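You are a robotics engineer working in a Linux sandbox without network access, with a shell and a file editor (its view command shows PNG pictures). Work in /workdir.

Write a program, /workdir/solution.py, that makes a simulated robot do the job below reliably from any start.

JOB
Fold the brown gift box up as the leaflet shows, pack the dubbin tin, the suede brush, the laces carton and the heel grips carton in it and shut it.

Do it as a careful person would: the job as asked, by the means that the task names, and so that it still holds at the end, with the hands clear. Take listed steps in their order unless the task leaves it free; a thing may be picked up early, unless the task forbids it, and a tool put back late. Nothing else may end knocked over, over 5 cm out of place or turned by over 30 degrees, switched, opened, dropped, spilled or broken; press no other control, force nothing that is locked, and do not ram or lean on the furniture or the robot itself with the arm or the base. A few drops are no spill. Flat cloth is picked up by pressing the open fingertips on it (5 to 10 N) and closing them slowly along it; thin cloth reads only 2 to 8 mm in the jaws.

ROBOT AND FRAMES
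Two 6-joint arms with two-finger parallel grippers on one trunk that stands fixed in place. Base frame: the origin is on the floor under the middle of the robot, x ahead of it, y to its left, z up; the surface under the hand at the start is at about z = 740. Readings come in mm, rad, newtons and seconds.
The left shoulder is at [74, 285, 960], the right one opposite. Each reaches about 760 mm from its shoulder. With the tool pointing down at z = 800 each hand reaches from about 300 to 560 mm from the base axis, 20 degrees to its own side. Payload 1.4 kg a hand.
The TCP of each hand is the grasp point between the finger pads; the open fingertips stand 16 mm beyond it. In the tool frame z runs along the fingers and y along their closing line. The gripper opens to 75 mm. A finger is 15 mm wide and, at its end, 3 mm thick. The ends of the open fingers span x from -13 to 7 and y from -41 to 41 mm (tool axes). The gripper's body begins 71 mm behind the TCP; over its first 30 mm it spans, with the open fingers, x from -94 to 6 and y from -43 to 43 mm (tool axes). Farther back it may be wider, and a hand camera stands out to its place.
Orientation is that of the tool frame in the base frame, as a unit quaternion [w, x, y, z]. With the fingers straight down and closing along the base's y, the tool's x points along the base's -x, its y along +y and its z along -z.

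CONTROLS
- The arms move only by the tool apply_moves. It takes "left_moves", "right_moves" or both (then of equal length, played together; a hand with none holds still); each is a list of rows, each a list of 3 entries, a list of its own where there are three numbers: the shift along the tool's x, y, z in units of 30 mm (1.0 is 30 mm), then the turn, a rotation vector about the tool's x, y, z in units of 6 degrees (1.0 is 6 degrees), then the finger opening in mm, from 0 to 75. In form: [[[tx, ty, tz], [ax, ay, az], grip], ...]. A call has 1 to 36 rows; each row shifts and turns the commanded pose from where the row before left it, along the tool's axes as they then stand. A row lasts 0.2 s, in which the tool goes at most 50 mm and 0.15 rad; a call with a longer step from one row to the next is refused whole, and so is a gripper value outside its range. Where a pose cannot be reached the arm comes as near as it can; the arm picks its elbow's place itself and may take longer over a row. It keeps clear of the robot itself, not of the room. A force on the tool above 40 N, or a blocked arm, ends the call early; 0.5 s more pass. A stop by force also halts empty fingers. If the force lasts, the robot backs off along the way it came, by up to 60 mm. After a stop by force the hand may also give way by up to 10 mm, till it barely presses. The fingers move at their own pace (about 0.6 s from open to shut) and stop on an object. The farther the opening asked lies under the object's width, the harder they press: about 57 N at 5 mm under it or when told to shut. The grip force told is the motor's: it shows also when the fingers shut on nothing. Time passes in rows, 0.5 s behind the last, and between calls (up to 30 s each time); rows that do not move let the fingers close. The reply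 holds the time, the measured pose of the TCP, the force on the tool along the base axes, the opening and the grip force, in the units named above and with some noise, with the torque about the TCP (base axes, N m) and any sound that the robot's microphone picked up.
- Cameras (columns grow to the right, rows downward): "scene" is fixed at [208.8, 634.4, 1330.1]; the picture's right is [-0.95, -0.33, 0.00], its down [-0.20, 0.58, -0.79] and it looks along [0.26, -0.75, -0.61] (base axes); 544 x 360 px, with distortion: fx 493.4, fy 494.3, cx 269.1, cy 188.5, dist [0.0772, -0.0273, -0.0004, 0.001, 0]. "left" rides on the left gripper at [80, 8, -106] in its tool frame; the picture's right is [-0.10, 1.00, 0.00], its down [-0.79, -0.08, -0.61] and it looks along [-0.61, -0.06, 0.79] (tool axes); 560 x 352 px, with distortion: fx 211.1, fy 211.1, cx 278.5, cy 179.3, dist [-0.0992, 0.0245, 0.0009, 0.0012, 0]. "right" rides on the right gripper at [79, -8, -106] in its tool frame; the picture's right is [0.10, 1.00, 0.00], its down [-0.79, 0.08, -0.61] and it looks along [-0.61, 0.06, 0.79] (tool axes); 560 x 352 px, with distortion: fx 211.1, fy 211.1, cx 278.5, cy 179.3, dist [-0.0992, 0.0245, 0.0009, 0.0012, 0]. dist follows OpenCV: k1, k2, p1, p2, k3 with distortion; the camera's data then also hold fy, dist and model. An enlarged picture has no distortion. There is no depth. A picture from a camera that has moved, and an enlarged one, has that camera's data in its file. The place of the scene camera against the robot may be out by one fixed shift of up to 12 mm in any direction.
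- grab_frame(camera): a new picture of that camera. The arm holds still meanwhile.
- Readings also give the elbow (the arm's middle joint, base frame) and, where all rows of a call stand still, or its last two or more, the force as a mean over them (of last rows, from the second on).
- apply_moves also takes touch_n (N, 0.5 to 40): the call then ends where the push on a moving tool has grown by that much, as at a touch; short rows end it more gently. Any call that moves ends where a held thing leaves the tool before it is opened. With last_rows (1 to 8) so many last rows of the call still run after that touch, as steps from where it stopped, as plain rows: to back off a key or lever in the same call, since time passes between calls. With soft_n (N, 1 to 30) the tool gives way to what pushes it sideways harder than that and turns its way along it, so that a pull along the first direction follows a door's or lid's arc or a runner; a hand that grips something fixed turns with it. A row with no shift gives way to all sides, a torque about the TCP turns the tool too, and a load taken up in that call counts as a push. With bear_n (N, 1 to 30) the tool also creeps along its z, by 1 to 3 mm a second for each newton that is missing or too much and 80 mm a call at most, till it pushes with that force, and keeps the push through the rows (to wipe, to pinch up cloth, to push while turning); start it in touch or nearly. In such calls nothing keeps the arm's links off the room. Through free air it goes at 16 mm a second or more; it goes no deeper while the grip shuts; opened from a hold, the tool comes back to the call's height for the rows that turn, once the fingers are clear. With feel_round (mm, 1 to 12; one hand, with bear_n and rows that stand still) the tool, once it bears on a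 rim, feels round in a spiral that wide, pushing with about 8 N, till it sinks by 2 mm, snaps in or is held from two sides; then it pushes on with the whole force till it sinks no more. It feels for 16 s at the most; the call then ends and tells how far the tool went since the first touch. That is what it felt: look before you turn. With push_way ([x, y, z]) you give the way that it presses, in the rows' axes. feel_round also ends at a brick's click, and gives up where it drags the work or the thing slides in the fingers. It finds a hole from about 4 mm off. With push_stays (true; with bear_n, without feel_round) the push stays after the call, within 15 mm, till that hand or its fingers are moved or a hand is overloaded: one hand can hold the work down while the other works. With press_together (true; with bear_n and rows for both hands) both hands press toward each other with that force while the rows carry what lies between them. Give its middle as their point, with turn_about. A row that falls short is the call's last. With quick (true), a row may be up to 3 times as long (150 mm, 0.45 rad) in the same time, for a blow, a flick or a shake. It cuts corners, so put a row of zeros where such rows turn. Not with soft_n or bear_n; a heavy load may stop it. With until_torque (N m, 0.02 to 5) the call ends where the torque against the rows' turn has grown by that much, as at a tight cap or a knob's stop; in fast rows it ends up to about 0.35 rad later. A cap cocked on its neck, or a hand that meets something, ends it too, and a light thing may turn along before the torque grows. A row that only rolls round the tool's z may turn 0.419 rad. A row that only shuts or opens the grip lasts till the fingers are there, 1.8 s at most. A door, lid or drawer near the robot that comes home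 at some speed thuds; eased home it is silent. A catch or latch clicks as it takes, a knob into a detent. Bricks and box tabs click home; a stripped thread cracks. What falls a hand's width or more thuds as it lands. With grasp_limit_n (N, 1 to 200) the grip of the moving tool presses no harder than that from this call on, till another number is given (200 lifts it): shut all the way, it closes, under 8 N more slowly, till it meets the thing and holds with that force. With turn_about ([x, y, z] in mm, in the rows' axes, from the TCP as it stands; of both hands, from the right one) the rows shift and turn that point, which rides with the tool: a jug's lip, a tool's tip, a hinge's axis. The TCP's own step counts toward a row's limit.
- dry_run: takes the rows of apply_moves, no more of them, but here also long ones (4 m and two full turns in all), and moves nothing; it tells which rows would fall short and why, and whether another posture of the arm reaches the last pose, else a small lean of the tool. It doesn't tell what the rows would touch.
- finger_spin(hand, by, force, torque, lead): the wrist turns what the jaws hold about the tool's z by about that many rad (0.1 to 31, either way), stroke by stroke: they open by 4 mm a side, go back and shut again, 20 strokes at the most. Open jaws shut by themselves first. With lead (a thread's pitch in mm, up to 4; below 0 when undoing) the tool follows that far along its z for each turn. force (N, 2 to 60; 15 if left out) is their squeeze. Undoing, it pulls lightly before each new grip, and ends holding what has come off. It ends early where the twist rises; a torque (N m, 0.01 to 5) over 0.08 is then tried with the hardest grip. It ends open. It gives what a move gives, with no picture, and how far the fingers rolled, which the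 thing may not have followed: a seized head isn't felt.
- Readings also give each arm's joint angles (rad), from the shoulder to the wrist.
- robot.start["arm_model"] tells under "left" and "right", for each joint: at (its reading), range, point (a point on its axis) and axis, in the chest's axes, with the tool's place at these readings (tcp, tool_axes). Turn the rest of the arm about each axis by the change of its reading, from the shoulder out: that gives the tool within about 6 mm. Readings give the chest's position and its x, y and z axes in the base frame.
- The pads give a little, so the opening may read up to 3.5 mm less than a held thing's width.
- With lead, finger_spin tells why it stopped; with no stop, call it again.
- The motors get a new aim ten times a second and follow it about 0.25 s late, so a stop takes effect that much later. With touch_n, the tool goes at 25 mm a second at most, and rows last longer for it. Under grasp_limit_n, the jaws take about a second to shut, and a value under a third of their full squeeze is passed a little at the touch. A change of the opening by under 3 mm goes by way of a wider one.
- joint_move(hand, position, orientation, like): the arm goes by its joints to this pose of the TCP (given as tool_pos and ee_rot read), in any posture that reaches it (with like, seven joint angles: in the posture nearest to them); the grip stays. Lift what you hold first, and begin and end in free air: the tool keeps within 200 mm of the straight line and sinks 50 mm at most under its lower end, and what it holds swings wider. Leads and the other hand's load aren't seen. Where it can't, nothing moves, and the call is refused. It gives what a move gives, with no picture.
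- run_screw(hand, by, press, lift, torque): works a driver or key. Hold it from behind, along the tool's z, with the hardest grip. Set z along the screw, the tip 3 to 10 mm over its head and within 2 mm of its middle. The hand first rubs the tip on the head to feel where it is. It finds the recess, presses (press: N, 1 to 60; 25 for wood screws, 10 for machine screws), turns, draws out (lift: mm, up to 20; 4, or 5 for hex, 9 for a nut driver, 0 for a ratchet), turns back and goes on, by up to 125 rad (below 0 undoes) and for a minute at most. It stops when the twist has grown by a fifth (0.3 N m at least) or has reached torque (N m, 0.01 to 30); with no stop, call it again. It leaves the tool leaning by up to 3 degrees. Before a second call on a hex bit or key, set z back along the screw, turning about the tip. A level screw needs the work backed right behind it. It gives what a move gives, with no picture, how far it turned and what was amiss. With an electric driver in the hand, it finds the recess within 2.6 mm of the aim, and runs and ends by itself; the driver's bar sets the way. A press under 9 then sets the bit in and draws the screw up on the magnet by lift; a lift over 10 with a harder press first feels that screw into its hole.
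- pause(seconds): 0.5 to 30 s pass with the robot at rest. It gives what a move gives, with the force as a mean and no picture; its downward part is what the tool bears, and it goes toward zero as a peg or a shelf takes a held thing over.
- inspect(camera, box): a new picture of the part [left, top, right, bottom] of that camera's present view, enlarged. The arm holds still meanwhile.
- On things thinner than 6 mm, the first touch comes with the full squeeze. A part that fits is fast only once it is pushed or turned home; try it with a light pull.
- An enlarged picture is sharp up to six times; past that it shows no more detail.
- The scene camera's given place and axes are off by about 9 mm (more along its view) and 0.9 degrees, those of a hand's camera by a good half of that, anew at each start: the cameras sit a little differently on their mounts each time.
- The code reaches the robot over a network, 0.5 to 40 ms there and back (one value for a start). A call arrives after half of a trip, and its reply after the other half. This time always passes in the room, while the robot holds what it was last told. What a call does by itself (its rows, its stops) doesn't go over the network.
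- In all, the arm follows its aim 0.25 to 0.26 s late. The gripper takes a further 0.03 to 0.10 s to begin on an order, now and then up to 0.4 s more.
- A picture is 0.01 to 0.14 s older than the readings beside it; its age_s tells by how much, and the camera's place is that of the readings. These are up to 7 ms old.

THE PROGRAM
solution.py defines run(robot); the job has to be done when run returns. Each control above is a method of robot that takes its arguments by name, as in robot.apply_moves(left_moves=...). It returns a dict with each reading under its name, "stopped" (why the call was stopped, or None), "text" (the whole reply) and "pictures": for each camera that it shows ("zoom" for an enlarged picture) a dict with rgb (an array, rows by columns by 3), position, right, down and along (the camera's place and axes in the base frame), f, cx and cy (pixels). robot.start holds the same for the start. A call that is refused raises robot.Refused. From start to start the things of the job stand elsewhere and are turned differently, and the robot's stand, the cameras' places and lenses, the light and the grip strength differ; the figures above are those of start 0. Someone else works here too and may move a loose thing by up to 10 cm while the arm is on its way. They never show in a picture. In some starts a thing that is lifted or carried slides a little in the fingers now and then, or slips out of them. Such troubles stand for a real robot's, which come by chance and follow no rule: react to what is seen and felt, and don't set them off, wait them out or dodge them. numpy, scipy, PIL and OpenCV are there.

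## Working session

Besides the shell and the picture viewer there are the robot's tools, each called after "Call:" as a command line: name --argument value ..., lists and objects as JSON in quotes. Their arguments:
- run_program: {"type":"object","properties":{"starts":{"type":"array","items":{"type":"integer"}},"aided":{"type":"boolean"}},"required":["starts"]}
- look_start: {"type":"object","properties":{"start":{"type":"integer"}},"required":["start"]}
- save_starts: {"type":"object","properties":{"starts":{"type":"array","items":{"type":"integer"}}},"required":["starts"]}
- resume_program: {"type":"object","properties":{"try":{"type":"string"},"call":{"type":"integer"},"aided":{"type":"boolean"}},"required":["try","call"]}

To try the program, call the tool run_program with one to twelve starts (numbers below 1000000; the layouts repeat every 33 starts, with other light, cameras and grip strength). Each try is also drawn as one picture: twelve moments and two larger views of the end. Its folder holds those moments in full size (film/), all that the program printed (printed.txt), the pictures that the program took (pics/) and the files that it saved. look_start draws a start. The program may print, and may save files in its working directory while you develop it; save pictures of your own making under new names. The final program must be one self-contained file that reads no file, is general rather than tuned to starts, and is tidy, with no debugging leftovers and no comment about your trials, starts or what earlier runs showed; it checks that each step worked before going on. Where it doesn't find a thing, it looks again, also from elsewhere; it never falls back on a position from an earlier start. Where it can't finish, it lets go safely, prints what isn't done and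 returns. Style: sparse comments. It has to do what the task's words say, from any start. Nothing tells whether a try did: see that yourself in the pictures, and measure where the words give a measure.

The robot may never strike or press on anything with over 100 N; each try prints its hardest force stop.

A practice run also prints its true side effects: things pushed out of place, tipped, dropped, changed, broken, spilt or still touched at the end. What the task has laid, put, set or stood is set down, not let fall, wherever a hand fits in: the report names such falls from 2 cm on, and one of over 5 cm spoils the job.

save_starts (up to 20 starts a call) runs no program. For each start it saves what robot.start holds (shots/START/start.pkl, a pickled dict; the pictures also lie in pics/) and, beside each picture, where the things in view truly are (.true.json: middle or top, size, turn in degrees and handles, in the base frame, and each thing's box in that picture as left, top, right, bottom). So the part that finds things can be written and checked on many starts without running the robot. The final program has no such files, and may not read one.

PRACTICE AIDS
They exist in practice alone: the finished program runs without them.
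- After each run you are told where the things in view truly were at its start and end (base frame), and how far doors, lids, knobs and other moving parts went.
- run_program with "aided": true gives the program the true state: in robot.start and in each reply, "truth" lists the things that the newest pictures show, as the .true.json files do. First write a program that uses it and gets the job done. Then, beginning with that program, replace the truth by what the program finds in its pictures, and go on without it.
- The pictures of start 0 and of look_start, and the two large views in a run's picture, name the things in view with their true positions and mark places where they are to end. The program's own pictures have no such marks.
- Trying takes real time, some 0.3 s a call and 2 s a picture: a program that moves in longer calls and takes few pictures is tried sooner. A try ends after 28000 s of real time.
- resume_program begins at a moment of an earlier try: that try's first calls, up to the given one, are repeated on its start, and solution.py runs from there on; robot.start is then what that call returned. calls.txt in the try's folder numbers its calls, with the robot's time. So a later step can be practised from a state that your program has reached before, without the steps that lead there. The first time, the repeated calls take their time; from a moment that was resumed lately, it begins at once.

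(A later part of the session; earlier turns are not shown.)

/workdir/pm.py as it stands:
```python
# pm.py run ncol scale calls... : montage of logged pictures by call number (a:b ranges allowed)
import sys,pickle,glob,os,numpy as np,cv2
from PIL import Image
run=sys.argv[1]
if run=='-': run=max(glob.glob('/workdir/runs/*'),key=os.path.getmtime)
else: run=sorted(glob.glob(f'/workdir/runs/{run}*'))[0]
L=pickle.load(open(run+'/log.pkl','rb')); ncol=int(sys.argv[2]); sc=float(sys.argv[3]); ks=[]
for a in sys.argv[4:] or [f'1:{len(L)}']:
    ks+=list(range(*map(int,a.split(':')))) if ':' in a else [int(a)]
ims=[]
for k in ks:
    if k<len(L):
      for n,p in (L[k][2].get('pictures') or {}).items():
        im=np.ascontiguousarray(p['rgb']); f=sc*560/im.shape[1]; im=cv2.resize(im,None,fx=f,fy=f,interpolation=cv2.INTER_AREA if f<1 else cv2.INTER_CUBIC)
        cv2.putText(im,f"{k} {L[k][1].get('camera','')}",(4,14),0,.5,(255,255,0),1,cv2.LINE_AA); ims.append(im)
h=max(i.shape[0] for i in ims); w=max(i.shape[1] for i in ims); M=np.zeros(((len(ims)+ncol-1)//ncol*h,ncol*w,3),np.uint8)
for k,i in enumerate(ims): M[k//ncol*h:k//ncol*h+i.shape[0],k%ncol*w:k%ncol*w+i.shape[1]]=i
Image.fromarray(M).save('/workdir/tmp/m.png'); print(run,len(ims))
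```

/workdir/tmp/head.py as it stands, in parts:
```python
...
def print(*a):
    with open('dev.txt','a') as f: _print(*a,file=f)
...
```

```bash
cd /workdir && for s in 84 86 95 97; do echo == $s; awk '/CKPT fold-left-back-ear/{p=1} /CKPT roll-front/{p=0} p' runs/081_start$s/dev.txt | grep -E "way (front|rim)|TROUBLE|swept|pressed|tuck|squeezed|dragged|seated|STOP" | sed -E 's/ +/ /g; s/(Lbe|Rbe|Lw|Rw)=[-0-9]+ ?//g; s/box\[[^]]*\]y[0-9]+t[0-9]+//' | cut -c1-170 | head -22; done
```

```text
== 84
way rim 11.0 left 1 0 [-110.5 -18. 1.5]
way front left 6.8 {'flip': 1, 'lean': 0} [45. 0. 3.] [-0.6 0. -0.8]
404 swept at [-27.1 1.4 68.4] err [13.5 1.4 3.2] F [ -7.1 -10.1 6.6] w 32.3 0.1  iw=14 wt=42 fw=92 Lfe=100 Rfe=106 Rs=83
413 pressed at [-49.1 -1.6 41.6] err [-6.9 -1.6 0.1] F [-3.6 1.1 27.5] w 29.7 2.5  wt=72 iw=9 fw=92 Lfe=110 Rfe=110 Rs=84
415 pressed at [-48.2 0.4 42.4] err [-9.7 0.4 0.9] F [-6.2 -3.3 26.6] w 33.0 1.7  wt=76 fw=92 iw=9 Lfe=110 Rfe=110 Rs=86
417 pressed at [-47.9 0.6 41.8] err [-14.1 0.6 0.3] F [-6.7 -4.3 26.3] w 38.5 2.3  wt=79 fw=92 iw=8 Lfe=110 Rfe=111 Rs=87
 STOP 418 stopped in row 11 (left hand): the arm was blocked (hand on something outsi
TROUBLE 418 Trouble('stopped in row 11 (left hand): the arm was blocked (hand on something outside); the commanded pose is ['fold_front_wall2018', 'fold_front1991', 'roll
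way front left 6.5 {'flip': 1, 'lean': 0} [45. 0. 3.] [-0.6 0. -0.8]
439 pressed at [-42.7 0.3 7.8] err [ -0.5 0.3 -33.7] F [ 3.5 6.4 15.3] w 28.8 0.0  fw=90 iw=55 wt=98 Lfe=90 Rfe=91 Rs=91 Ls=91
441 tuck at [-38. -0.5 0.8] err [ 4.5 -0.5 -5.7] F [-5.2 -4.1 22. ] w 27.7 1.7  iw=56 fw=88 wt=97 Lfe=90 Rfe=90 Rs=91 Ls=91
445 squeezed at [-64.9 2.3 6.2] err [-0.9 2.3 -5.3] F [ 3.4 4.7 -0.5] w 8.8 18.4  fw=90 iw=110 wt=70 Lfe=90 Rfe=90 Rs=88 Ls=88
447 dragged at [-65.3 2.1 2.7] err [-1.3 2.1 -1.8] F [ 0.5 -1.5 11.4] w 9.2 7.6  fw=90 iw=105 wt=75 Lfe=90 Rfe=90 Rs=88 Ls=88
way rim 9.0 left 1 10 [-67.5 0. 1.5]
459 seated at [-63.9 -1.1 39.9] err [-0.9 -1.1 -6.6] F [-0.9 -2.9 26. ] w 0.0 44.9  wt=92 iw=88 fw=90 Lfe=90 Rfe=90 Ls=89 Rs=89 heard: click, click
== 86
way rim 11.0 left 1 0 [-110.5 -18. 1.5]
way front left 8.4 {'flip': 1, 'lean': 0} [45. 0. 3.] [-0.6 0. -0.8]
371 swept at [-26.6 5.3 66.5] err [14. 5.3 1.3] F [-5.1 -7.9 4.9] w 31.9 0.3  iw=12 wt=49 fw=91 Lfe=96 Rs=84 Rfe=96 Ls=83
377 pressed at [-47.4 0.2 41.3] err [-5.1 0.2 -0.2] F [-3.9 -1.1 27.1] w 29.6 2.9  wt=63 iw=27 fw=91 Lfe=100 Rfe=103 Rs=84 Ls=84
379 pressed at [-46.7 2. 41.9] err [-8.2 2. 0.4] F [-5.8 -2.1 25.9] w 33.1 2.2  wt=67 iw=26 fw=91 Lfe=100 Rfe=103 Rs=85 Ls=85
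381 pressed at [-46. 2.1 40.9] err [-12.2 2.1 -0.6] F [-7.2 -4.3 25.9] w 38.4 1.8  wt=71 fw=91 iw=26 Lfe=101 Rfe=103 Rs=87 Ls=86
 STOP 382 stopped in row 11 (left hand): the held thing left the tool; the commanded 
384 tuck at [-37. -1.9 -0.5] err [ 5.5 -1.9 -7. ] F [-4.6 -3.8 24.2] w 27.7 2.8  iw=56 fw=90 wt=97 Lfe=90 Rfe=90 Rs=92 Ls=91
388 squeezed at [-64. 1.6 5.2] err [ 0. 1.6 -6.3] F [ 5.9 9.6 -1.3] w 8.4 50.1  fw=90 iw=109 wt=71 Lfe=90 Rfe=90 Rs=88 Ls=88
390 dragged at [-63.7 0.4 1.4] err [ 0.3 0.4 -3.1] F [-3.9 -5.5 13.5] w 9.1 8.7  fw=90 iw=107 wt=74 Lfe=90 Rfe=90 Rs=88 Ls=88
way rim 9.0 left 1 10 [-67.5 0. 1.5]
404 seated at [-66.2 -6.1 39. ] err [-3.2 -6.1 -7.5] F [ 1.7 0.6 25.8] w 0.0 35.8  wt=81 iw=98 fw=89 Lfe=90 Rfe=90 Ls=89 Rs=89 heard: click, click
== 95
way rim 11.4 left 1 0 [-110.5 0. 1.5]
way front left 7.8 {'flip': 1, 'lean': 0} [45. 0. 3.] [-0.6 0. -0.8]
389 swept at [-26. 0.1 69.1] err [14.6 0.1 3.9] F [ -5.9 -10.6 4.7] w 32.2 0.1  iw=13 wt=43 fw=91 Lfe=97 Rfe=98 Rs=82
398 pressed at [-44.4 -0.6 42.3] err [-2.2 -0.6 0.8] F [-3.5 1.4 25.8] w 29.9 3.2  wt=64 iw=19 fw=92 Lfe=108 Rfe=109 Rs=83
400 pressed at [-43.4 1.2 39.6] err [-4.9 1.2 -1.9] F [-3.7 -2.9 24.3] w 33.4 2.3  wt=77 iw=18 fw=92 Lfe=108 Rfe=109 Rs=88 Ls=88
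402 pressed at [-43.1 1.3 38.8] err [-9.4 1.3 -2.7] F [-5.5 -1.4 23.1] w 38.6 2.1  wt=80 fw=92 iw=18 Lfe=108 Rfe=109 Rs=90 Ls=89
404 tuck at [-42.7 -1.4 31.1] err [-0.2 -1.4 24.6] F [-7.1 -4.7 32.2] w 26.9 0.1  wt=86 iw=18 fw=91 Lfe=106 Rfe=107 Rs=92 Ls=92
408 squeezed at [-64.2 2. 3.5] err [-0.2 2. -8. ] F [4.5 8.5 0.3] w 8.7 24.7  fw=90 iw=110 wt=70 Lfe=90 Rfe=90 Rs=88 Ls=88
410 dragged at [-64.3 1.4 1. ] err [-0.3 1.4 -3.5] F [-0.8 -3.4 11.7] w 8.7 25.4  fw=90 iw=108 wt=72 Lfe=90 Rfe=90 Rs=88 Ls=88
way rim 9.0 left 1 10 [-67.5 0. 1.5]
422 seated at [-66.8 -5.3 43.2] err [-3.8 -5.3 -3.3] F [-0.8 0.3 24.5] w 0.0 34.5  wt=81 iw=98 fw=89 Lfe=90 Rfe=90 Ls=89 Rs=89 heard: click, click
== 97
way rim 10.4 left 1 10 [-110.5 0. 1.5]
way front left 8.0 {'flip': 1, 'lean': 0} [45. 0. 3.] [-0.6 0. -0.8]
420 swept at [-27. 1.1 68.5] err [13.6 1.1 3.3] F [ -9.4 -11.6 6.3] w 32.5 0.5  iw=32 wt=28 fw=93 Lfe=102 Rfe=113 Rs=81 Ls=75
429 pressed at [-50.4 -5.6 45.4] err [-8.2 -5.6 3.9] F [-4. 1.1 28.5] w 29.8 2.7  wt=44 iw=25 fw=96 Lfe=115 Rfe=128 Rs=78 Ls=76
431 pressed at [-49.4 -3.1 46.8] err [-10.9 -3.1 5.3] F [-5.4 -5.7 26.3] w 33.2 2.1  wt=48 iw=24 fw=96 Lfe=117 Rfe=124 Rs=78 Ls=77
433 pressed at [-48.9 -3.2 46.1] err [-15.2 -3.2 4.6] F [-6.3 -4.5 27.7] w 38.5 2.3  wt=51 fw=95 iw=23 Lfe=118 Rfe=122 Rs=77 Ls=78
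 STOP 434 stopped in row 9 (left hand): the arm was blocked (hand on something outsid
TROUBLE 434 Trouble('stopped in row 9 (left hand): the arm was blocked (hand on something outside); the commanded pose is ['fold_front_wall2018', 'fold_front1991', 'roll_
way front left 7.5 {'flip': 1, 'lean': 10} [45. 0. 3.] [-0.6 0. -0.8]
455 pressed at [-49.4 -22.1 42.2] err [-7.1 -4.1 0.7] F [-4. 0.6 27.7] w 29.2 3.2  wt=44 iw=39 fw=92 Rfe=102 Lfe=100 Rs=80
457 pressed at [-48.2 -19.7 43.1] err [-9.7 -1.7 1.6] F [-6.1 -3.8 28.1] w 33.8 1.9  wt=49 iw=40 fw=92 Rfe=103 Lfe=101 Rs=82
459 pressed at [-47.2 -20. 41.9] err [-13.4 -2. 0.4] F [-8.6 -3.7 28.3] w 38.0 1.8  wt=53 fw=92 iw=38 Rfe=103 Lfe=102 Rs=82
 STOP 460 stopped in row 9 (left hand): the arm was blocked (hand on something outsid
TROUBLE 460 Trouble('stopped in row 9 (left hand): the arm was blocked (hand on something outside); the commanded pose is ['fold_front_wall2018', 'fold_front1991', 'roll_
way front left 7.0 {'flip': 1, 'lean': 0} [45. 0. 3.] [-0.6 0. -0.8]
480 pressed at [-51.5 -6.9 46. ] err [-9.2 -6.9 4.5] F [-3.5 2.4 29.3] w 30.0 3.1  wt=54 iw=37 fw=92 Rfe=101 Lfe=100 Rs=83
482 pressed at [-50.2 -5.2 47.3] err [-11.8 -5.2 5.8] F [-7. -5.3 27.5] w 33.2 2.1  wt=58 fw=92 iw=36 Rfe=102 Lfe=100 Rs=84
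484 pressed at [-50.2 -6.1 46.1] err [-16.4 -6.1 4.6] F [-6.2 0.7 27.4] w 38.5 1.7  wt=60 fw=91 iw=36 Rfe=102 Lfe=100 Rs=84
 STOP 485 stopped in row 10 (left hand): the arm was blocked (hand on something outsi
TROUBLE 485 Trouble('stopped in row 10 (left hand): the arm was blocked (hand on something outside); the commanded pose is ['fold_front_wall2018', 'fold_front1991', 'roll
way front left 5.4 {'flip': 1, 'lean': 10} [45. 0. 3.] [-0.6 0. -0.8]
506 pressed at [-47. -23.9 41.7] err [-4.8 -5.9 0.2] F [-3.3 1. 27.9] w 29.5 2.8  wt=55 iw=41 fw=92 Rfe=100 Lfe=99 Rs=84
```

```bash
cd /workdir && for d in runs/077_start* runs/081_start*; do echo -n "${d#runs/} "; grep -E "^way \('back ear" $d/dev.txt | sed -E "s/way \('back ear', (-?1)\) (l|r)[a-z]* ([-0-9.]+) \{'flip': (-?1), 'lean': (-?[0-9]+), 'first': ([a-z.0-9(]+\)?), 'last': ([0-9]+)\}.*/[\1 \2 m\3 f\4 l\5 \6-\7]/" | tr '\n' ' '; awk '/CKPT roll-front/{p=1} /way back/{p=0} p' $d/dev.txt | grep -oE "Lbe=[0-9]+" | tail -1 | tr '\n' ' '; awk '/CKPT roll-front/{p=1} /way back/{p=0} p' $d/dev.txt | grep -oE "Rbe=[0-9]+" | tail -1| tr '\n' ' '; awk '/way back/{p=1} p' $d/dev.txt | grep swept | grep -oE " (bw|lid)=[0-9]+" | tr -d '\n'; echo -n " | "; grep seated $d/dev.txt | sed -E 's/ +/ /g; s/.* at (\[[^]]*\]).*(wt=[0-9]+).*/\1 \2/' | tr '\n' ' '; echo; done | cut -c1-230; cat > tmp/sh1.py <<'E'
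import pickle,sys
L=pickle.load(open('runs/081_start90/log.pkl','rb'))
for n in (648,):
    t=L[n][2]['text']; print([l for l in t.split('\n') if 'reach' in l])
L=pickle.load(open('runs/081_start84/log.pkl','rb'))
for n in (637,639,640):
    t=L[n][2]['text']; print([l for l in t.split('\n') if 'reach' in l])
E
./py tmp/sh1.py
```

```text
077_start69 [-1 r m9.0 f-1 l0 25-140] [1 r m10.0 f1 l0 0-140]  | 
077_start70 [-1 r m8.2 f-1 l0 45-140] [1 r m10.0 f1 l0 0-140] Lbe=78 Rbe=84  bw=4 bw=4 bw=5 lid=17 | 
077_start72 [-1 r m9.0 f-1 l0 25-140] [1 r m8.5 f1 l15 0-140] Lbe=82 Rbe=84  lid=14 bw=91 | 
077_start73 [-1 r m9.0 f-1 l0 25-140] [1 r m10.0 f1 l0 0-140]  | 
077_start75 [-1 r m8.2 f-1 l0 45-140] [1 r m8.5 f1 l15 0-140]  | 
077_start77 [-1 r m8.2 f-1 l0 45-140] [1 r m10.0 f1 l0 0-140]  | 
077_start78 [-1 r m8.2 f-1 l0 45-140] [1 r m8.5 f1 l15 0-140]  | 
077_start79 [-1 r m8.2 f-1 l0 45-140] [1 r m10.0 f1 l0 0-140]  | 
077_start81 [-1 r m9.0 f-1 l0 25-140] [1 r m8.5 f1 l15 0-140] Lbe=82 Rbe=85  bw=91 lid=18 | 
077_start91 [-1 r m9.0 f-1 l0 25-140] [1 r m10.0 f1 l0 0-140]  | 
081_start84 [-1 r m9.0 f-1 l0 25-140] [1 r m10.0 f1 l0 0-140] Lbe=78 Rbe=84  lid=28 bw=18 | [-63.9 -1.1 39.9] wt=92 
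081_start86 [-1 r m9.0 f-1 l0 25-140] [1 r m10.0 f1 l0 0-140] Lbe=83 Rbe=84  lid=13 bw=31 bw=91 lid=22 | [-66.2 -6.1 39. ] wt=81 
081_start88  | 
081_start89 [-1 r m9.0 f-1 l0 25-140] [1 r m8.5 f1 l15 0-140] Lbe=83 Rbe=84  lid=18 bw=28 lid=26 bw=91 | [-61. 0.4 40. ] wt=91 
081_start90 [-1 r m9.0 f-1 l0 25-140] [1 r m10.0 f1 l0 0-140] Lbe=78 Rbe=85  lid=32 bw=17 bw=3 bw=4 bw=6 | [-63.7 1.6 39. ] wt=92 
081_start93 [-1 r m9.0 f-1 l0 25-140] [1 r m8.5 f1 l15 0-140] Lbe=82 Rbe=84  lid=14 bw=32 | [-77.3 -25.1 1.2] wt=48 [-65.5 -7.2 39.5] wt=92 
081_start94 [-1 r m8.2 f-1 l0 45-140] [1 r m10.0 f1 l0 0-140] Lbe=74 Rbe=84  bw=14 lid=32 | [-65.2 -4. 41.9] wt=91 
081_start95 [-1 r m8.2 f-1 l0 45-140] [1 r m8.5 f1 l15 0-140] Lbe=83 Rbe=84  lid=15 bw=32 lid=22 bw=91 | [-66.8 -5.3 43.2] wt=81 
081_start96 [-1 r m8.2 f-1 l0 45-140] [1 r m10.0 f1 l0 0-140] Lbe=78 Rbe=84  lid=30 bw=19 bw=5 bw=8 | [-63.6 -2.7 39. ] wt=91 
081_start97 [-1 r m9.0 f-1 l0 25-140] [1 r m10.0 f1 l0 0-140] Lbe=83 Rbe=84  | [-63.3 -6.8 38.1] wt=91 
['right hand out of reach, approached as far as the arm can: row 29 (row 29: the arm would meet the other arm; short by 5.0 mm and 0.0 rad)']
[]
[]
[]
```

```bash
cd /workdir && for s in 97 86; do echo == $s; awk '/CKPT roll-front/{p=1} /CKPT fold-right-wing/{p=0} p' runs/081_start$s/dev.txt | grep -E "way|rest|tipped|TROUBLE|look" | sed -E 's/ +/ /g; s/(Ls|Rs|Lfe|Rfe|Lbe|Rbe|fw|wt|iw|bw|lid|flap)=[-0-9]+ ?//g; s/box\[[^]]*\]y[0-9]+t[0-9]+//; s/ at \[[^]]*\]//; s/ok q=.* d\[/d[/' | cut -c1-110 | head -34; done
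```

```text
== 97
way ('wing', 1) 5.1 right -1 -10 [168. 97. 1.5]
536 look right d[-4, 2]+1  
538 look right d[-3, 2]+0  
 rest 0 foot 33 slant -2.0 span -6.6 outward 0.1 5.9
547 tipped err [ -4.6 2.3 -11.5] F [ 1.2 5. 17.2] w 32.8 0.0  Lw=1 
550 look right d[-2, 0]+0  Lw=1 
552 look right d[-2, 1]+0  Lw=1 
 rest 4 foot 33 slant -2.1 span -1.0 outward 1.0 6.6
561 tipped err [-5.1 0.2 -9.7] F [-0.1 5.2 18.2] w 36.5 0.0  Lw=1 Rw=1
564 look right d[-2, 1]-0  Lw=1 
566 look right d[-1, 1]-0  Lw=1 
 rest 4 foot 33 slant -2.0 span -2.8 outward -4.0 5.8
574 tipped err [-4.7 0.3 -9.9] F [ 1. 4.1 18.2] w 35.8 0.0  Lw=1 Rw=1
577 look right d[-2, 1]-0  Lw=1 
579 look right d[-1, 1]-0  Lw=1 
 rest 4 foot 33 slant -3.3 span -11.4 outward 6.4 6.1
588 tipped err [-3.1 6.5 -9.9] F [ 0.7 4.7 17.8] w 28.0 0.1  Rw=1
591 look right d[-2, 1]-0  
593 look right d[-2, 1]-0  
 rest 4 foot 33 slant -1.6 span -6.2 outward -4.4 6.6
602 tipped err [ -5.2 -0.8 -10.7] F [ 0.4 4. 17.7] w 33.2 0.0  Lw=1 Rw=1
TROUBLE 604 Trouble("the ('wing', 1) does not come up") ['<lambda>2268', 'fold_up1928']
way ('wing', 1) 3.3 right -1 -10 [168. 97. 1.5]
611 look right d[0, 2]+0  Lw=1 
613 look right d[0, 1]+0  Lw=1 
 rest 4 foot 33 slant -2.0 span -9.0 outward -1.5 5.8
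622 tipped err [-3.5 1.3 -8.4] F [ 1.3 3.2 21. ] w 30.5 0.1  Lw=2 Rw=1
625 look right d[-1, 0]+0  Lw=2 
627 look right d[-1, 0]+0  Lw=2 
 rest 4 foot 33 slant -2.6 span -14.0 outward -4.5 6.9
636 tipped err [ -6.4 2.2 -11. ] F [-0.5 3.9 16.4] w 25.5 0.1  Lw=1 Rw=1
639 look right d[0, 1]-0  Lw=1 
641 look right d[-1, 1]-0  Lw=1 
 rest 4 foot 33 slant -4.1 span -9.7 outward 3.2 6.3
== 86
way ('wing', 1) 8.9 right -1 -10 [168. 97. 1.5]
410 look right d[-9, 2]-0  
412 look right d[-9, 1]-1  
 rest 0 foot 33 slant -2.0 span -1.4 outward -2.0 7.2
421 tipped err [ -6.2 8.1 -10.6] F [ 0.7 6.3 14.6] w 36.9 0.1  Lw=18 
424 look right d[-8, -1]-1 !Lw~4  Lw=18 
426 look right d[-9, -1]-1 !Lw~4  Lw=18 
 rest 4 foot 33 slant -2.8 span -5.4 outward 0.0 7.0
435 tipped err [ -5.6 10.5 -10.4] F [-0.8 7.7 14.5] w 35.0 0.1  Lw=59 
438 look right d[-8, -3]-1 !Lw~4  Lw=27 
440 look right d[-8, -2]-1 !Lw~4  Lw=27 
 rest 4 foot 33 slant -2.9 span -7.6 outward 2.0 6.5
449 tipped err [-6.6 9.4 -9.8] F [-0.1 7.2 15.5] w 33.4 2.8  Lw=65 Rw=1
452 look right d[-9, -4]-0 !Lw~4  Lw=31 
454 look right d[-9, -4]-1 !Lw~4  Lw=31 
 rest 4 foot 33 slant -2.4 span -23.3 outward 5.9 6.3
463 tipped err [-6.2 -0. -9. ] F [-0.8 4.5 19. ] w 25.8 12.7  Lw=67 
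467 look right d[-10, -3]-1 !Lw~21  Lw=37 
 rest 21 foot 35 slant -0.8 span -3.5 outward -5.3 7.4
476 tipped err [-4.4 -7.2 -9.2] F [-1.2 3.8 19.7] w 38.4 0.1  Lw=105 Rw=1
480 look right d[-9, 0]+0 !Lw~52  Lw=60 
 rest 52 foot 42 slant -0.8 span -12.5 outward -11.7 1.2
489 tipped err [-4. -4.4 -6.8] F [-0.1 2.3 20.2] w 19.4 0.0  Lw=158 Rw=1 
495 look right d[-9, 0]+0  Lw=95 
way ('wing', -1) 9.9 right 1 0 [168. -97. 1.5]
498 look right d[-9, 0]+0  Rw=1 Lw=95
500 look right d[-9, 0]+0  Rw=1 Lw=95 
 rest 0 foot 33 slant -2.0 span -2.5 outward -2.7 6.6
509 tipped err [ 1.2 -12.9 -7. ] F [ 1.5 -4.3 20.6] w 39.5 7.1  Rw=43 Lw=95 
512 look right d[-10, -1]-0 !Rw~4  Rw=21 Lw=95
514 look right d[-10, -1]-0 !Rw~4  Rw=21 Lw=95 
 rest 4 foot 33 slant -3.0 span -5.3 outward -3.8 7.2
522 tipped err [ 2.6 -10.5 -6.5] F [ 1.4 -5.7 21.9] w 35.3 6.8  Rw=68 Lw=95 
525 look right d[-9, -1]+0 !Rw~4  Rw=32 Lw=95
```

```bash
cd /workdir && cat src/world.py; for s in 84 86 90 94 96 97 89; do grep -A8 "^way ('back ear', 1)" runs/081_start$s/dev.txt | grep -E " end " | sed -E 's/ +/ /g; s/box\[[^]]*\]//' | cut -c1-150; done; grep "^way ('back ear', 1)" runs/081_start{84,86,94}/dev.txt | cut -c90-200
```

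```text
# ---------------------------------------------------------------- what is known of the arms and the box

FOLDS = NAMES[1:]
JOINT_DOUBT = vec(1.2, 1.5, 2.0, 3.0, 2.5, 2.5)  # degrees, fixed for a start
PLAY_DOUBT = vec(0.45, 0.5, 0.6, 0.9, 0.7, 0.9)  # degrees, changes as a joint moves


class World:
    """A Kalman filter over the joints' errors, the box's place and its folds."""

    def __init__(self, rig, place):
        self.rig = rig
        self.mean = np.r_[np.zeros(24), place, np.zeros(len(FOLDS))]
        self.cov = np.diag(np.r_[JOINT_DOUBT, PLAY_DOUBT, JOINT_DOUBT, PLAY_DOUBT, np.zeros(3 + len(FOLDS))] ** 2)
        self.outcomes = []  # what may have become of the folds, {name: (angle, doubt)} each; the next picture decides

    @property
    def place(self):
        return self.mean[24:27].copy()

    @property
    def box(self):
        return lying(self.place)

    @property
    def angles(self):
        return dict(zip(FOLDS, self.mean[27:]))

    def loosen(self, shift, turn):
        self.cov[24:27, 24:27] += np.diag(vec(shift, shift, turn) ** 2)

    def moved_to(self, box_in_tool, tool):
        box = tool @ box_in_tool
        self.mean[24:27] = box[0, 3], box[1, 3], heading(box[:3, 0])
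        self.loosen(9, 4)

    def supposing(self, folds):
        mean, cov = self.mean.copy(), self.cov.copy()
        for name, (angle, doubt) in folds.items():
            k = 27 + FOLDS.index(name)
            mean[k], cov[k], cov[:, k] = angle, 0, 0
            cov[k, k] = doubt ** 2
        return mean, cov

    def expect(self, name, angle, doubt=0.0):
        self.mean, self.cov = self.supposing({name: (angle, doubt)})

    def age(self, hand):
        arm, k = self.rig.arm[hand], 6 + 12 * HANDS.index(hand)
        keep = np.ones(len(self.mean))
        keep[k:k + 6] = 0.97 * np.exp(-np.degrees(arm.travel) / 12)
        arm.travel = np.zeros(6)
        self.mean *= keep
        self.cov *= np.outer(keep, keep)
        self.cov[k:k + 6, k:k + 6] += np.diag(PLAY_DOUBT ** 2 * (1 - keep[k:k + 6] ** 2))

    def picture(self, hand, held=None):
        arm = self.rig.arm[hand]
        reply = self.rig.robot.grab_frame(camera=hand)
        view = View(reply["pictures"][hand])
        if arm.mount is None or arm.mount_quality < 0.4 and arm.width > 70:
            mount, quality = camera_mount(view, inv(arm.read) @ view.T, arm.width)
            print("mount", hand, mount[:3, 3], round(quality, 2))  #dev
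            if quality >= arm.mount_quality:
                arm.mount, arm.mount_quality = mount, quality
        view.mask = finger_mask(view, view.T @ inv(arm.mount), arm.width, held)
        other = self.rig.arm[OTHER[hand]]
        mask_balls(view, self.camera(hand), hull(other.hand, other.q + other.offset, other.width), RADII + 3)
        self.reply = reply  #dev
        self.age(hand)
        return view

    def camera(self, hand):
        return self.rig.arm[hand].true() @ self.rig.arm[hand].mount

    def fitted(self, hand, view, mean, cov):
        """The fit of a hand's picture to that belief, and the belief after it."""
        arm, k = self.rig.arm[hand], 12 * HANDS.index(hand)
        free = [j for j in range(27, len(mean)) if cov[j, j] > 0.01]
        pick = np.eye(len(mean))
        A = np.r_[pick[k:k + 6] + pick[k + 6:k + 12], pick[24:27], pick[free]]
        S = A @ cov @ A.T
        L, known = np.linalg.cholesky(S), dict(zip(FOLDS, mean[27:]))

        def scene(z):
            y = A @ mean + L @ z
            camera = arm_frames(hand, arm.q + np.radians(y[:6]))[-1] @ arm.mount
            return [inv(lying(y[6:9])) @ camera], {**known, **{FOLDS[j - 27]: a for j, a in zip(free, y[9:])}}

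        fit = Fit([view], scene, np.full(len(S), 1.3))
        left = np.linalg.inv(np.eye(len(S)) + 0.5 * (fit.H - np.eye(len(S))) / 1.3 ** 2)
        gain = cov @ A.T @ np.linalg.inv(S)
        return fit, mean + gain @ L @ fit.x, cov - gain @ (S - L @ left @ L.T) @ gain.T

    def believe(self, mean, cov):
        self.mean, self.cov = mean, cov
        for i, h in enumerate(HANDS):
            self.rig.arm[h].set_offset(np.radians(mean[12 * i:12 * i + 6] + mean[12 * i + 6:12 * i + 12]))

    def take(self, hand, view):
        """Takes the picture into account if it shows the box about as believed."""
        priors = [self.supposing(folds) for folds in self.outcomes or [{}]]
        tried = [(*self.fitted(hand, view, *prior), prior) for prior in priors]
        fit, mean, cov, prior = max(tried, key=lambda t: (t[0].quality - 0.27) * t[0].count)
        self.fit = fit  #dev
        self.outcomes and print("   outcomes", [(round(t[0].quality, 2), t[0].count) for t in tried])  #dev
        if fit.count < 25 or fit.quality < 0.32:
            self.mean, self.cov = prior
            return False
        self.believe(mean, cov)
        self.outcomes = []
        return True

    def measure(self, hand, view, name):
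        """Reads a fold's angle off a picture that has been taken into account, however far it is from the belief."""
        tried, values = scan_fold(view, inv(self.box) @ self.camera(hand), self.angles, name, -6, 126)
        near = abs(tried - self.angles[name]) < 5
        best = np.argmax(values + 0.7 * near + 0.1 * values * near)
        print("   measure", name, round(self.angles[name]), "->", tried[best], values[best].round(1), values[abs(tried - tried[best]) > 14].max().round(1))  #dev
        if values[best] > 1.5 and not near[best]:
            self.expect(name, tried[best], 4)

    def try_place(self, views, place, doubt):
        """The belief after the pictures, with the box near that place: (merit, quality, mean, cov)."""
        mean, cov, fits = self.mean.copy(), self.cov.copy(), []
        mean[24:27], cov[24:27], cov[:, 24:27] = place, 0, 0
        cov[24:27, 24:27] = np.diag(vec(doubt, doubt, 2.5) ** 2)
        for hand, view in views.items():
            fit, *after = self.fitted(hand, view, mean, cov)
            fits.append(fit)
            if fit.count >= 25 and fit.quality > 0.33:
                mean, cov = after
        quality = max((f.quality for f in fits if f.count >= 60), default=0)
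        return sum((f.quality - 0.3) * f.count for f in fits), quality, mean, cov

    def search(self, views, places, doubt):
        """Looks for the box at these places, and at those that would look much like the best of them."""
        tried = [self.try_place(views, place, doubt) for place in places]
        x, y, turn = max(tried, key=lambda t: t[0])[2][24:27]
        twins = [(43, 0), (-43, 0)] + [(u, 180) for u in (-43, 0, 43, 110)] * bool(max(self.mean[27:]) < 20)
        tried += [self.try_place(views, (*move_pts(lying((x, y, turn)), u * EX)[:2], wrap(turn + more)), 10) for u, more in twins]
        _, quality, mean, cov = max(tried, key=lambda t: t[0])
        print("search", [(round(t[0]), round(t[1], 2)) for t in tried], mean[24:27])  #dev
        if quality > 0.41:
            self.believe(mean, cov)
            self.loosen(8 * bool(self.outcomes), 0)
        return quality > 0.41
370 end at [39.6 74.6 20.1] err [ 1. -6.5 -4. ] F [-4.9 10.4 -0.4] w 3.1 24.9 y262t0 Lbe=132 Ls=87 iw=1 Rfe=85 fw=-1 Lfe=70 Rs=84
336 end at [40.8 79.4 33. ] err [ 2.3 -1.7 8.8] F [-4.3 6.6 -1.2] w 2.3 27.2 y264t0 Lbe=140 Ls=89 Rfe=85 Lfe=83 Rs=84
318 end at [45.1 76.5 17.6] err [ 6.5 -4.6 -6.5] F [-5.4 10.3 0.6] w 3.0 28.8 y264t1 Lbe=130 Ls=84 iw=2 wt=1 Rfe=86 fw=-4 bw=1 Lfe=70 Rs=84
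318 end at [50.2 72.6 19.3] err [11.6 -8.5 -4.9] F [-4.8 6.5 1.3] w 3.1 28.3 y257t0 Lbe=124 Ls=83 Rfe=84 Rs=82 Lfe=83 iw=1 Rbe=84
291 end at [41.8 71. 18.1] err [ 3.2 -10.1 -6.1] F [-6.4 9.3 -1.5] w 3.2 24.2 y261t0 Lbe=131 Ls=86 iw=1 Rfe=84 fw=-2 Lfe=83 Rs=84
374 end at [39.8 81.4 28.9] err [1.3 0.3 4.8] F [-4.8 9.7 1.7] w 2.2 26.0 y264t0 Lbe=140 Ls=88 iw=1 Rfe=86 fw=-1 Lfe=70 Rs=82
262 end at [42.1 70.6 14.9] err [ 3.6 -10.5 -9.5] F [-4.7 7.3 -0.3] w 2.5 24.9 y262t0 Lbe=140 Ls=89 iw=1 wt=1 Rfe=85 fw=-3 Lfe=81 Rs=84
, 'last': 140} [-130.  -60.    3.] [ 0.3  0.  -1. ]
, 'last': 140} [-130.  -60.    3.] [ 0.3  0.  -1. ]
, 'last': 140} [-35.   0.   3.] [ 0.4  0.4 -0.8]
```

```bash
cd /workdir && ./py pm.py 081_start97 3 1 538 547 552 561 613 622 && for d in runs/077_start* runs/081_start*; do echo -n "${d#runs/} "; awk '/^way \(.wing/{p=1; printf "[%s %s %s %s] ", $3,$5,$6,$7} /^way flap/{p=0} p && /^ +rest/{printf "s%s/%s/%s", $6,$8,$10} p && /tipped/{match($0,/[LR]w=[0-9]+/); printf ">%s ", substr($0,RSTART+3,RLENGTH-3)}' $d/dev.txt | cut -c1-260; echo; done | grep "\[" 
```

```text
/workdir/runs/081_start97 6
077_start70 [1) right -1 0] s-2.0/-5.0/-4.0>6 s-3.4/-10.3/3.5>41 s-2.5/-10.8/2.9>51 s-1.7/-2.6/-2.7>55 s-2.7/-1.8/-4.8>100 s-2.7/-12.6/-9.8>158 [1) right -1 -10] [-1) right 1 0] s-2.0/-5.5/-2.2>7 s-2.8/-11.3/3.1>42 s-2.0/-5.6/-1.4>57 s-2.6/-7.7/-0.9>68 s-3.0/-25.5/-5.0>10
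077_start72 [1) right -1 -10] s-2.0/-2.0/-1.5>17 s-2.6/-15.5/8.3>52 s-0.9/-2.3/-3.8>106 [-1) right 1 0] s-2.0/-1.6/-0.8>44 s-2.4/-0.3/1.2>89 s-2.2/-11.2/-11.1>156 
077_start81 [1) right -1 -10] s-2.0/-1.6/0.2>13 s-2.1/-25.2/5.2>44 s-0.7/-3.0/-4.1>64 s-0.7/-8.0/-6.2>132 s-0.7/-9.1/-16.5>154 [-1) right 1 0] s-2.0/-1.8/-1.7>49 s-2.7/1.0/-5.5>101 s-2.7/-1.0/-17.4>159 
081_start84 [1) right -1 -10] s-2.0/-7.9/-4.8>1 s-3.6/-6.0/0.4>16 s-3.6/-5.1/2.1>52 s-3.1/-5.8/-6.4>106 s-3.1/-6.9/-15.9>158 [-1) right 1 0] s-2.0/1.1/-0.4>50 s-2.3/-3.0/-7.4>131 
081_start86 [1) right -1 -10] s-2.0/-1.4/-2.0>18 s-2.8/-5.4/0.0>59 s-2.9/-7.6/2.0>65 s-2.4/-23.3/5.9>67 s-0.8/-3.5/-5.3>105 s-0.8/-12.5/-11.7>158 [-1) right 1 0] s-2.0/-2.5/-2.7>43 s-3.0/-5.3/-3.8>68 s-4.2/-3.5/-5.4>130 
081_start89 [1) right -1 -10] s-2.0/1.1/-0.5>12 s-2.3/-1.9/-0.5>54 s-2.6/-7.6/-2.0>70 s-3.3/-9.8/-7.5>143 [-1) right 1 0] s-2.0/-2.6/-3.4>49 s-3.2/-3.3/-8.6>122 
081_start90 [1) right -1 -10] s-2.0/-5.5/-1.1>16 s-2.5/-24.6/4.8>46 s-1.2/-24.3/5.7>55 s0.4/-0.1/-3.6>96 s0.4/-19.9/-12.6>156 [-1) right 1 0] s-2.0/-4.9/-3.4>40 s-3.2/6.2/0.1>62 s-3.3/4.0/0.0>85 s-3.4/0.5/-2.3>102 s-4.3/-10.6/-13.3>152 
081_start93 [1) right -1 -10] s-2.0/-26.1/-0.3>1 s-2.2/-25.6/1.2>1 s-2.0/0.3/-1.6>6 s-2.6/-8.5/0.6>38 s-2.6/-2.8/-2.7>50 [1) right -1 0] s-2.0/-25.2/2.7>58 s-1.3/-0.9/-5.6>67 s-1.3/-8.5/-6.8>138 [-1) right 1 0] s-2.0/-1.7/-2.4>19 s-2.9/-3.8/-2.9>93 s-3.9/-11.5/-9.5>158 
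081_start94 [1) right -1 0] s-2.0/1.0/-1.4>15 s-2.6/-8.2/-5.7>50 s-4.3/-7.7/-6.3>100 [-1) right 1 -10] s-2.0/-1.1/0.0>52 s-2.1/-4.1/-6.6>106 
081_start95 [1) right -1 -10] s-2.0/-4.5/-3.2>15 s-3.1/-25.0/8.3>46 s-1.4/-1.9/-4.2>94 s-1.4/-22.8/-15.3s-1.4/-22.8/-16.6s-1.4/-21.4/-16.4>156 [-1) right 1 0] s-2.0/-4.1/-3.0>40 s-3.0/-2.3/-2.8>65 s-4.0/-5.4/-9.1>139 
081_start96 [1) right -1 -10] s-2.0/-9.1/-3.9>1 s-3.3/-6.6/-1.5>18 s-3.9/-7.5/1.9>50 s-3.5/-8.6/-1.7>67 s-4.1/-2.6/-5.2>133 [-1) right 1 0] s-2.0/-2.1/-3.1>53 s-3.1/-2.9/-7.5>122 
081_start97 [1) right -1 -10] s-2.0/-6.6/0.1>1 s-2.1/-1.0/1.0>1 s-2.0/-2.8/-4.0>1 s-3.3/-11.4/6.4>1 s-1.6/-6.2/-4.4>1 [1) right -1 -10] s-2.0/-9.0/-1.5>2 s-2.6/-14.0/-4.5>1 s-4.1/-9.7/3.2>1 s-3.3/-21.1/6.9> s-1.6/-7.5/-3.1>4 [1) right -1 0] s-2.0/-4.8/-4.2>41 s-3.4/-12.9/
```

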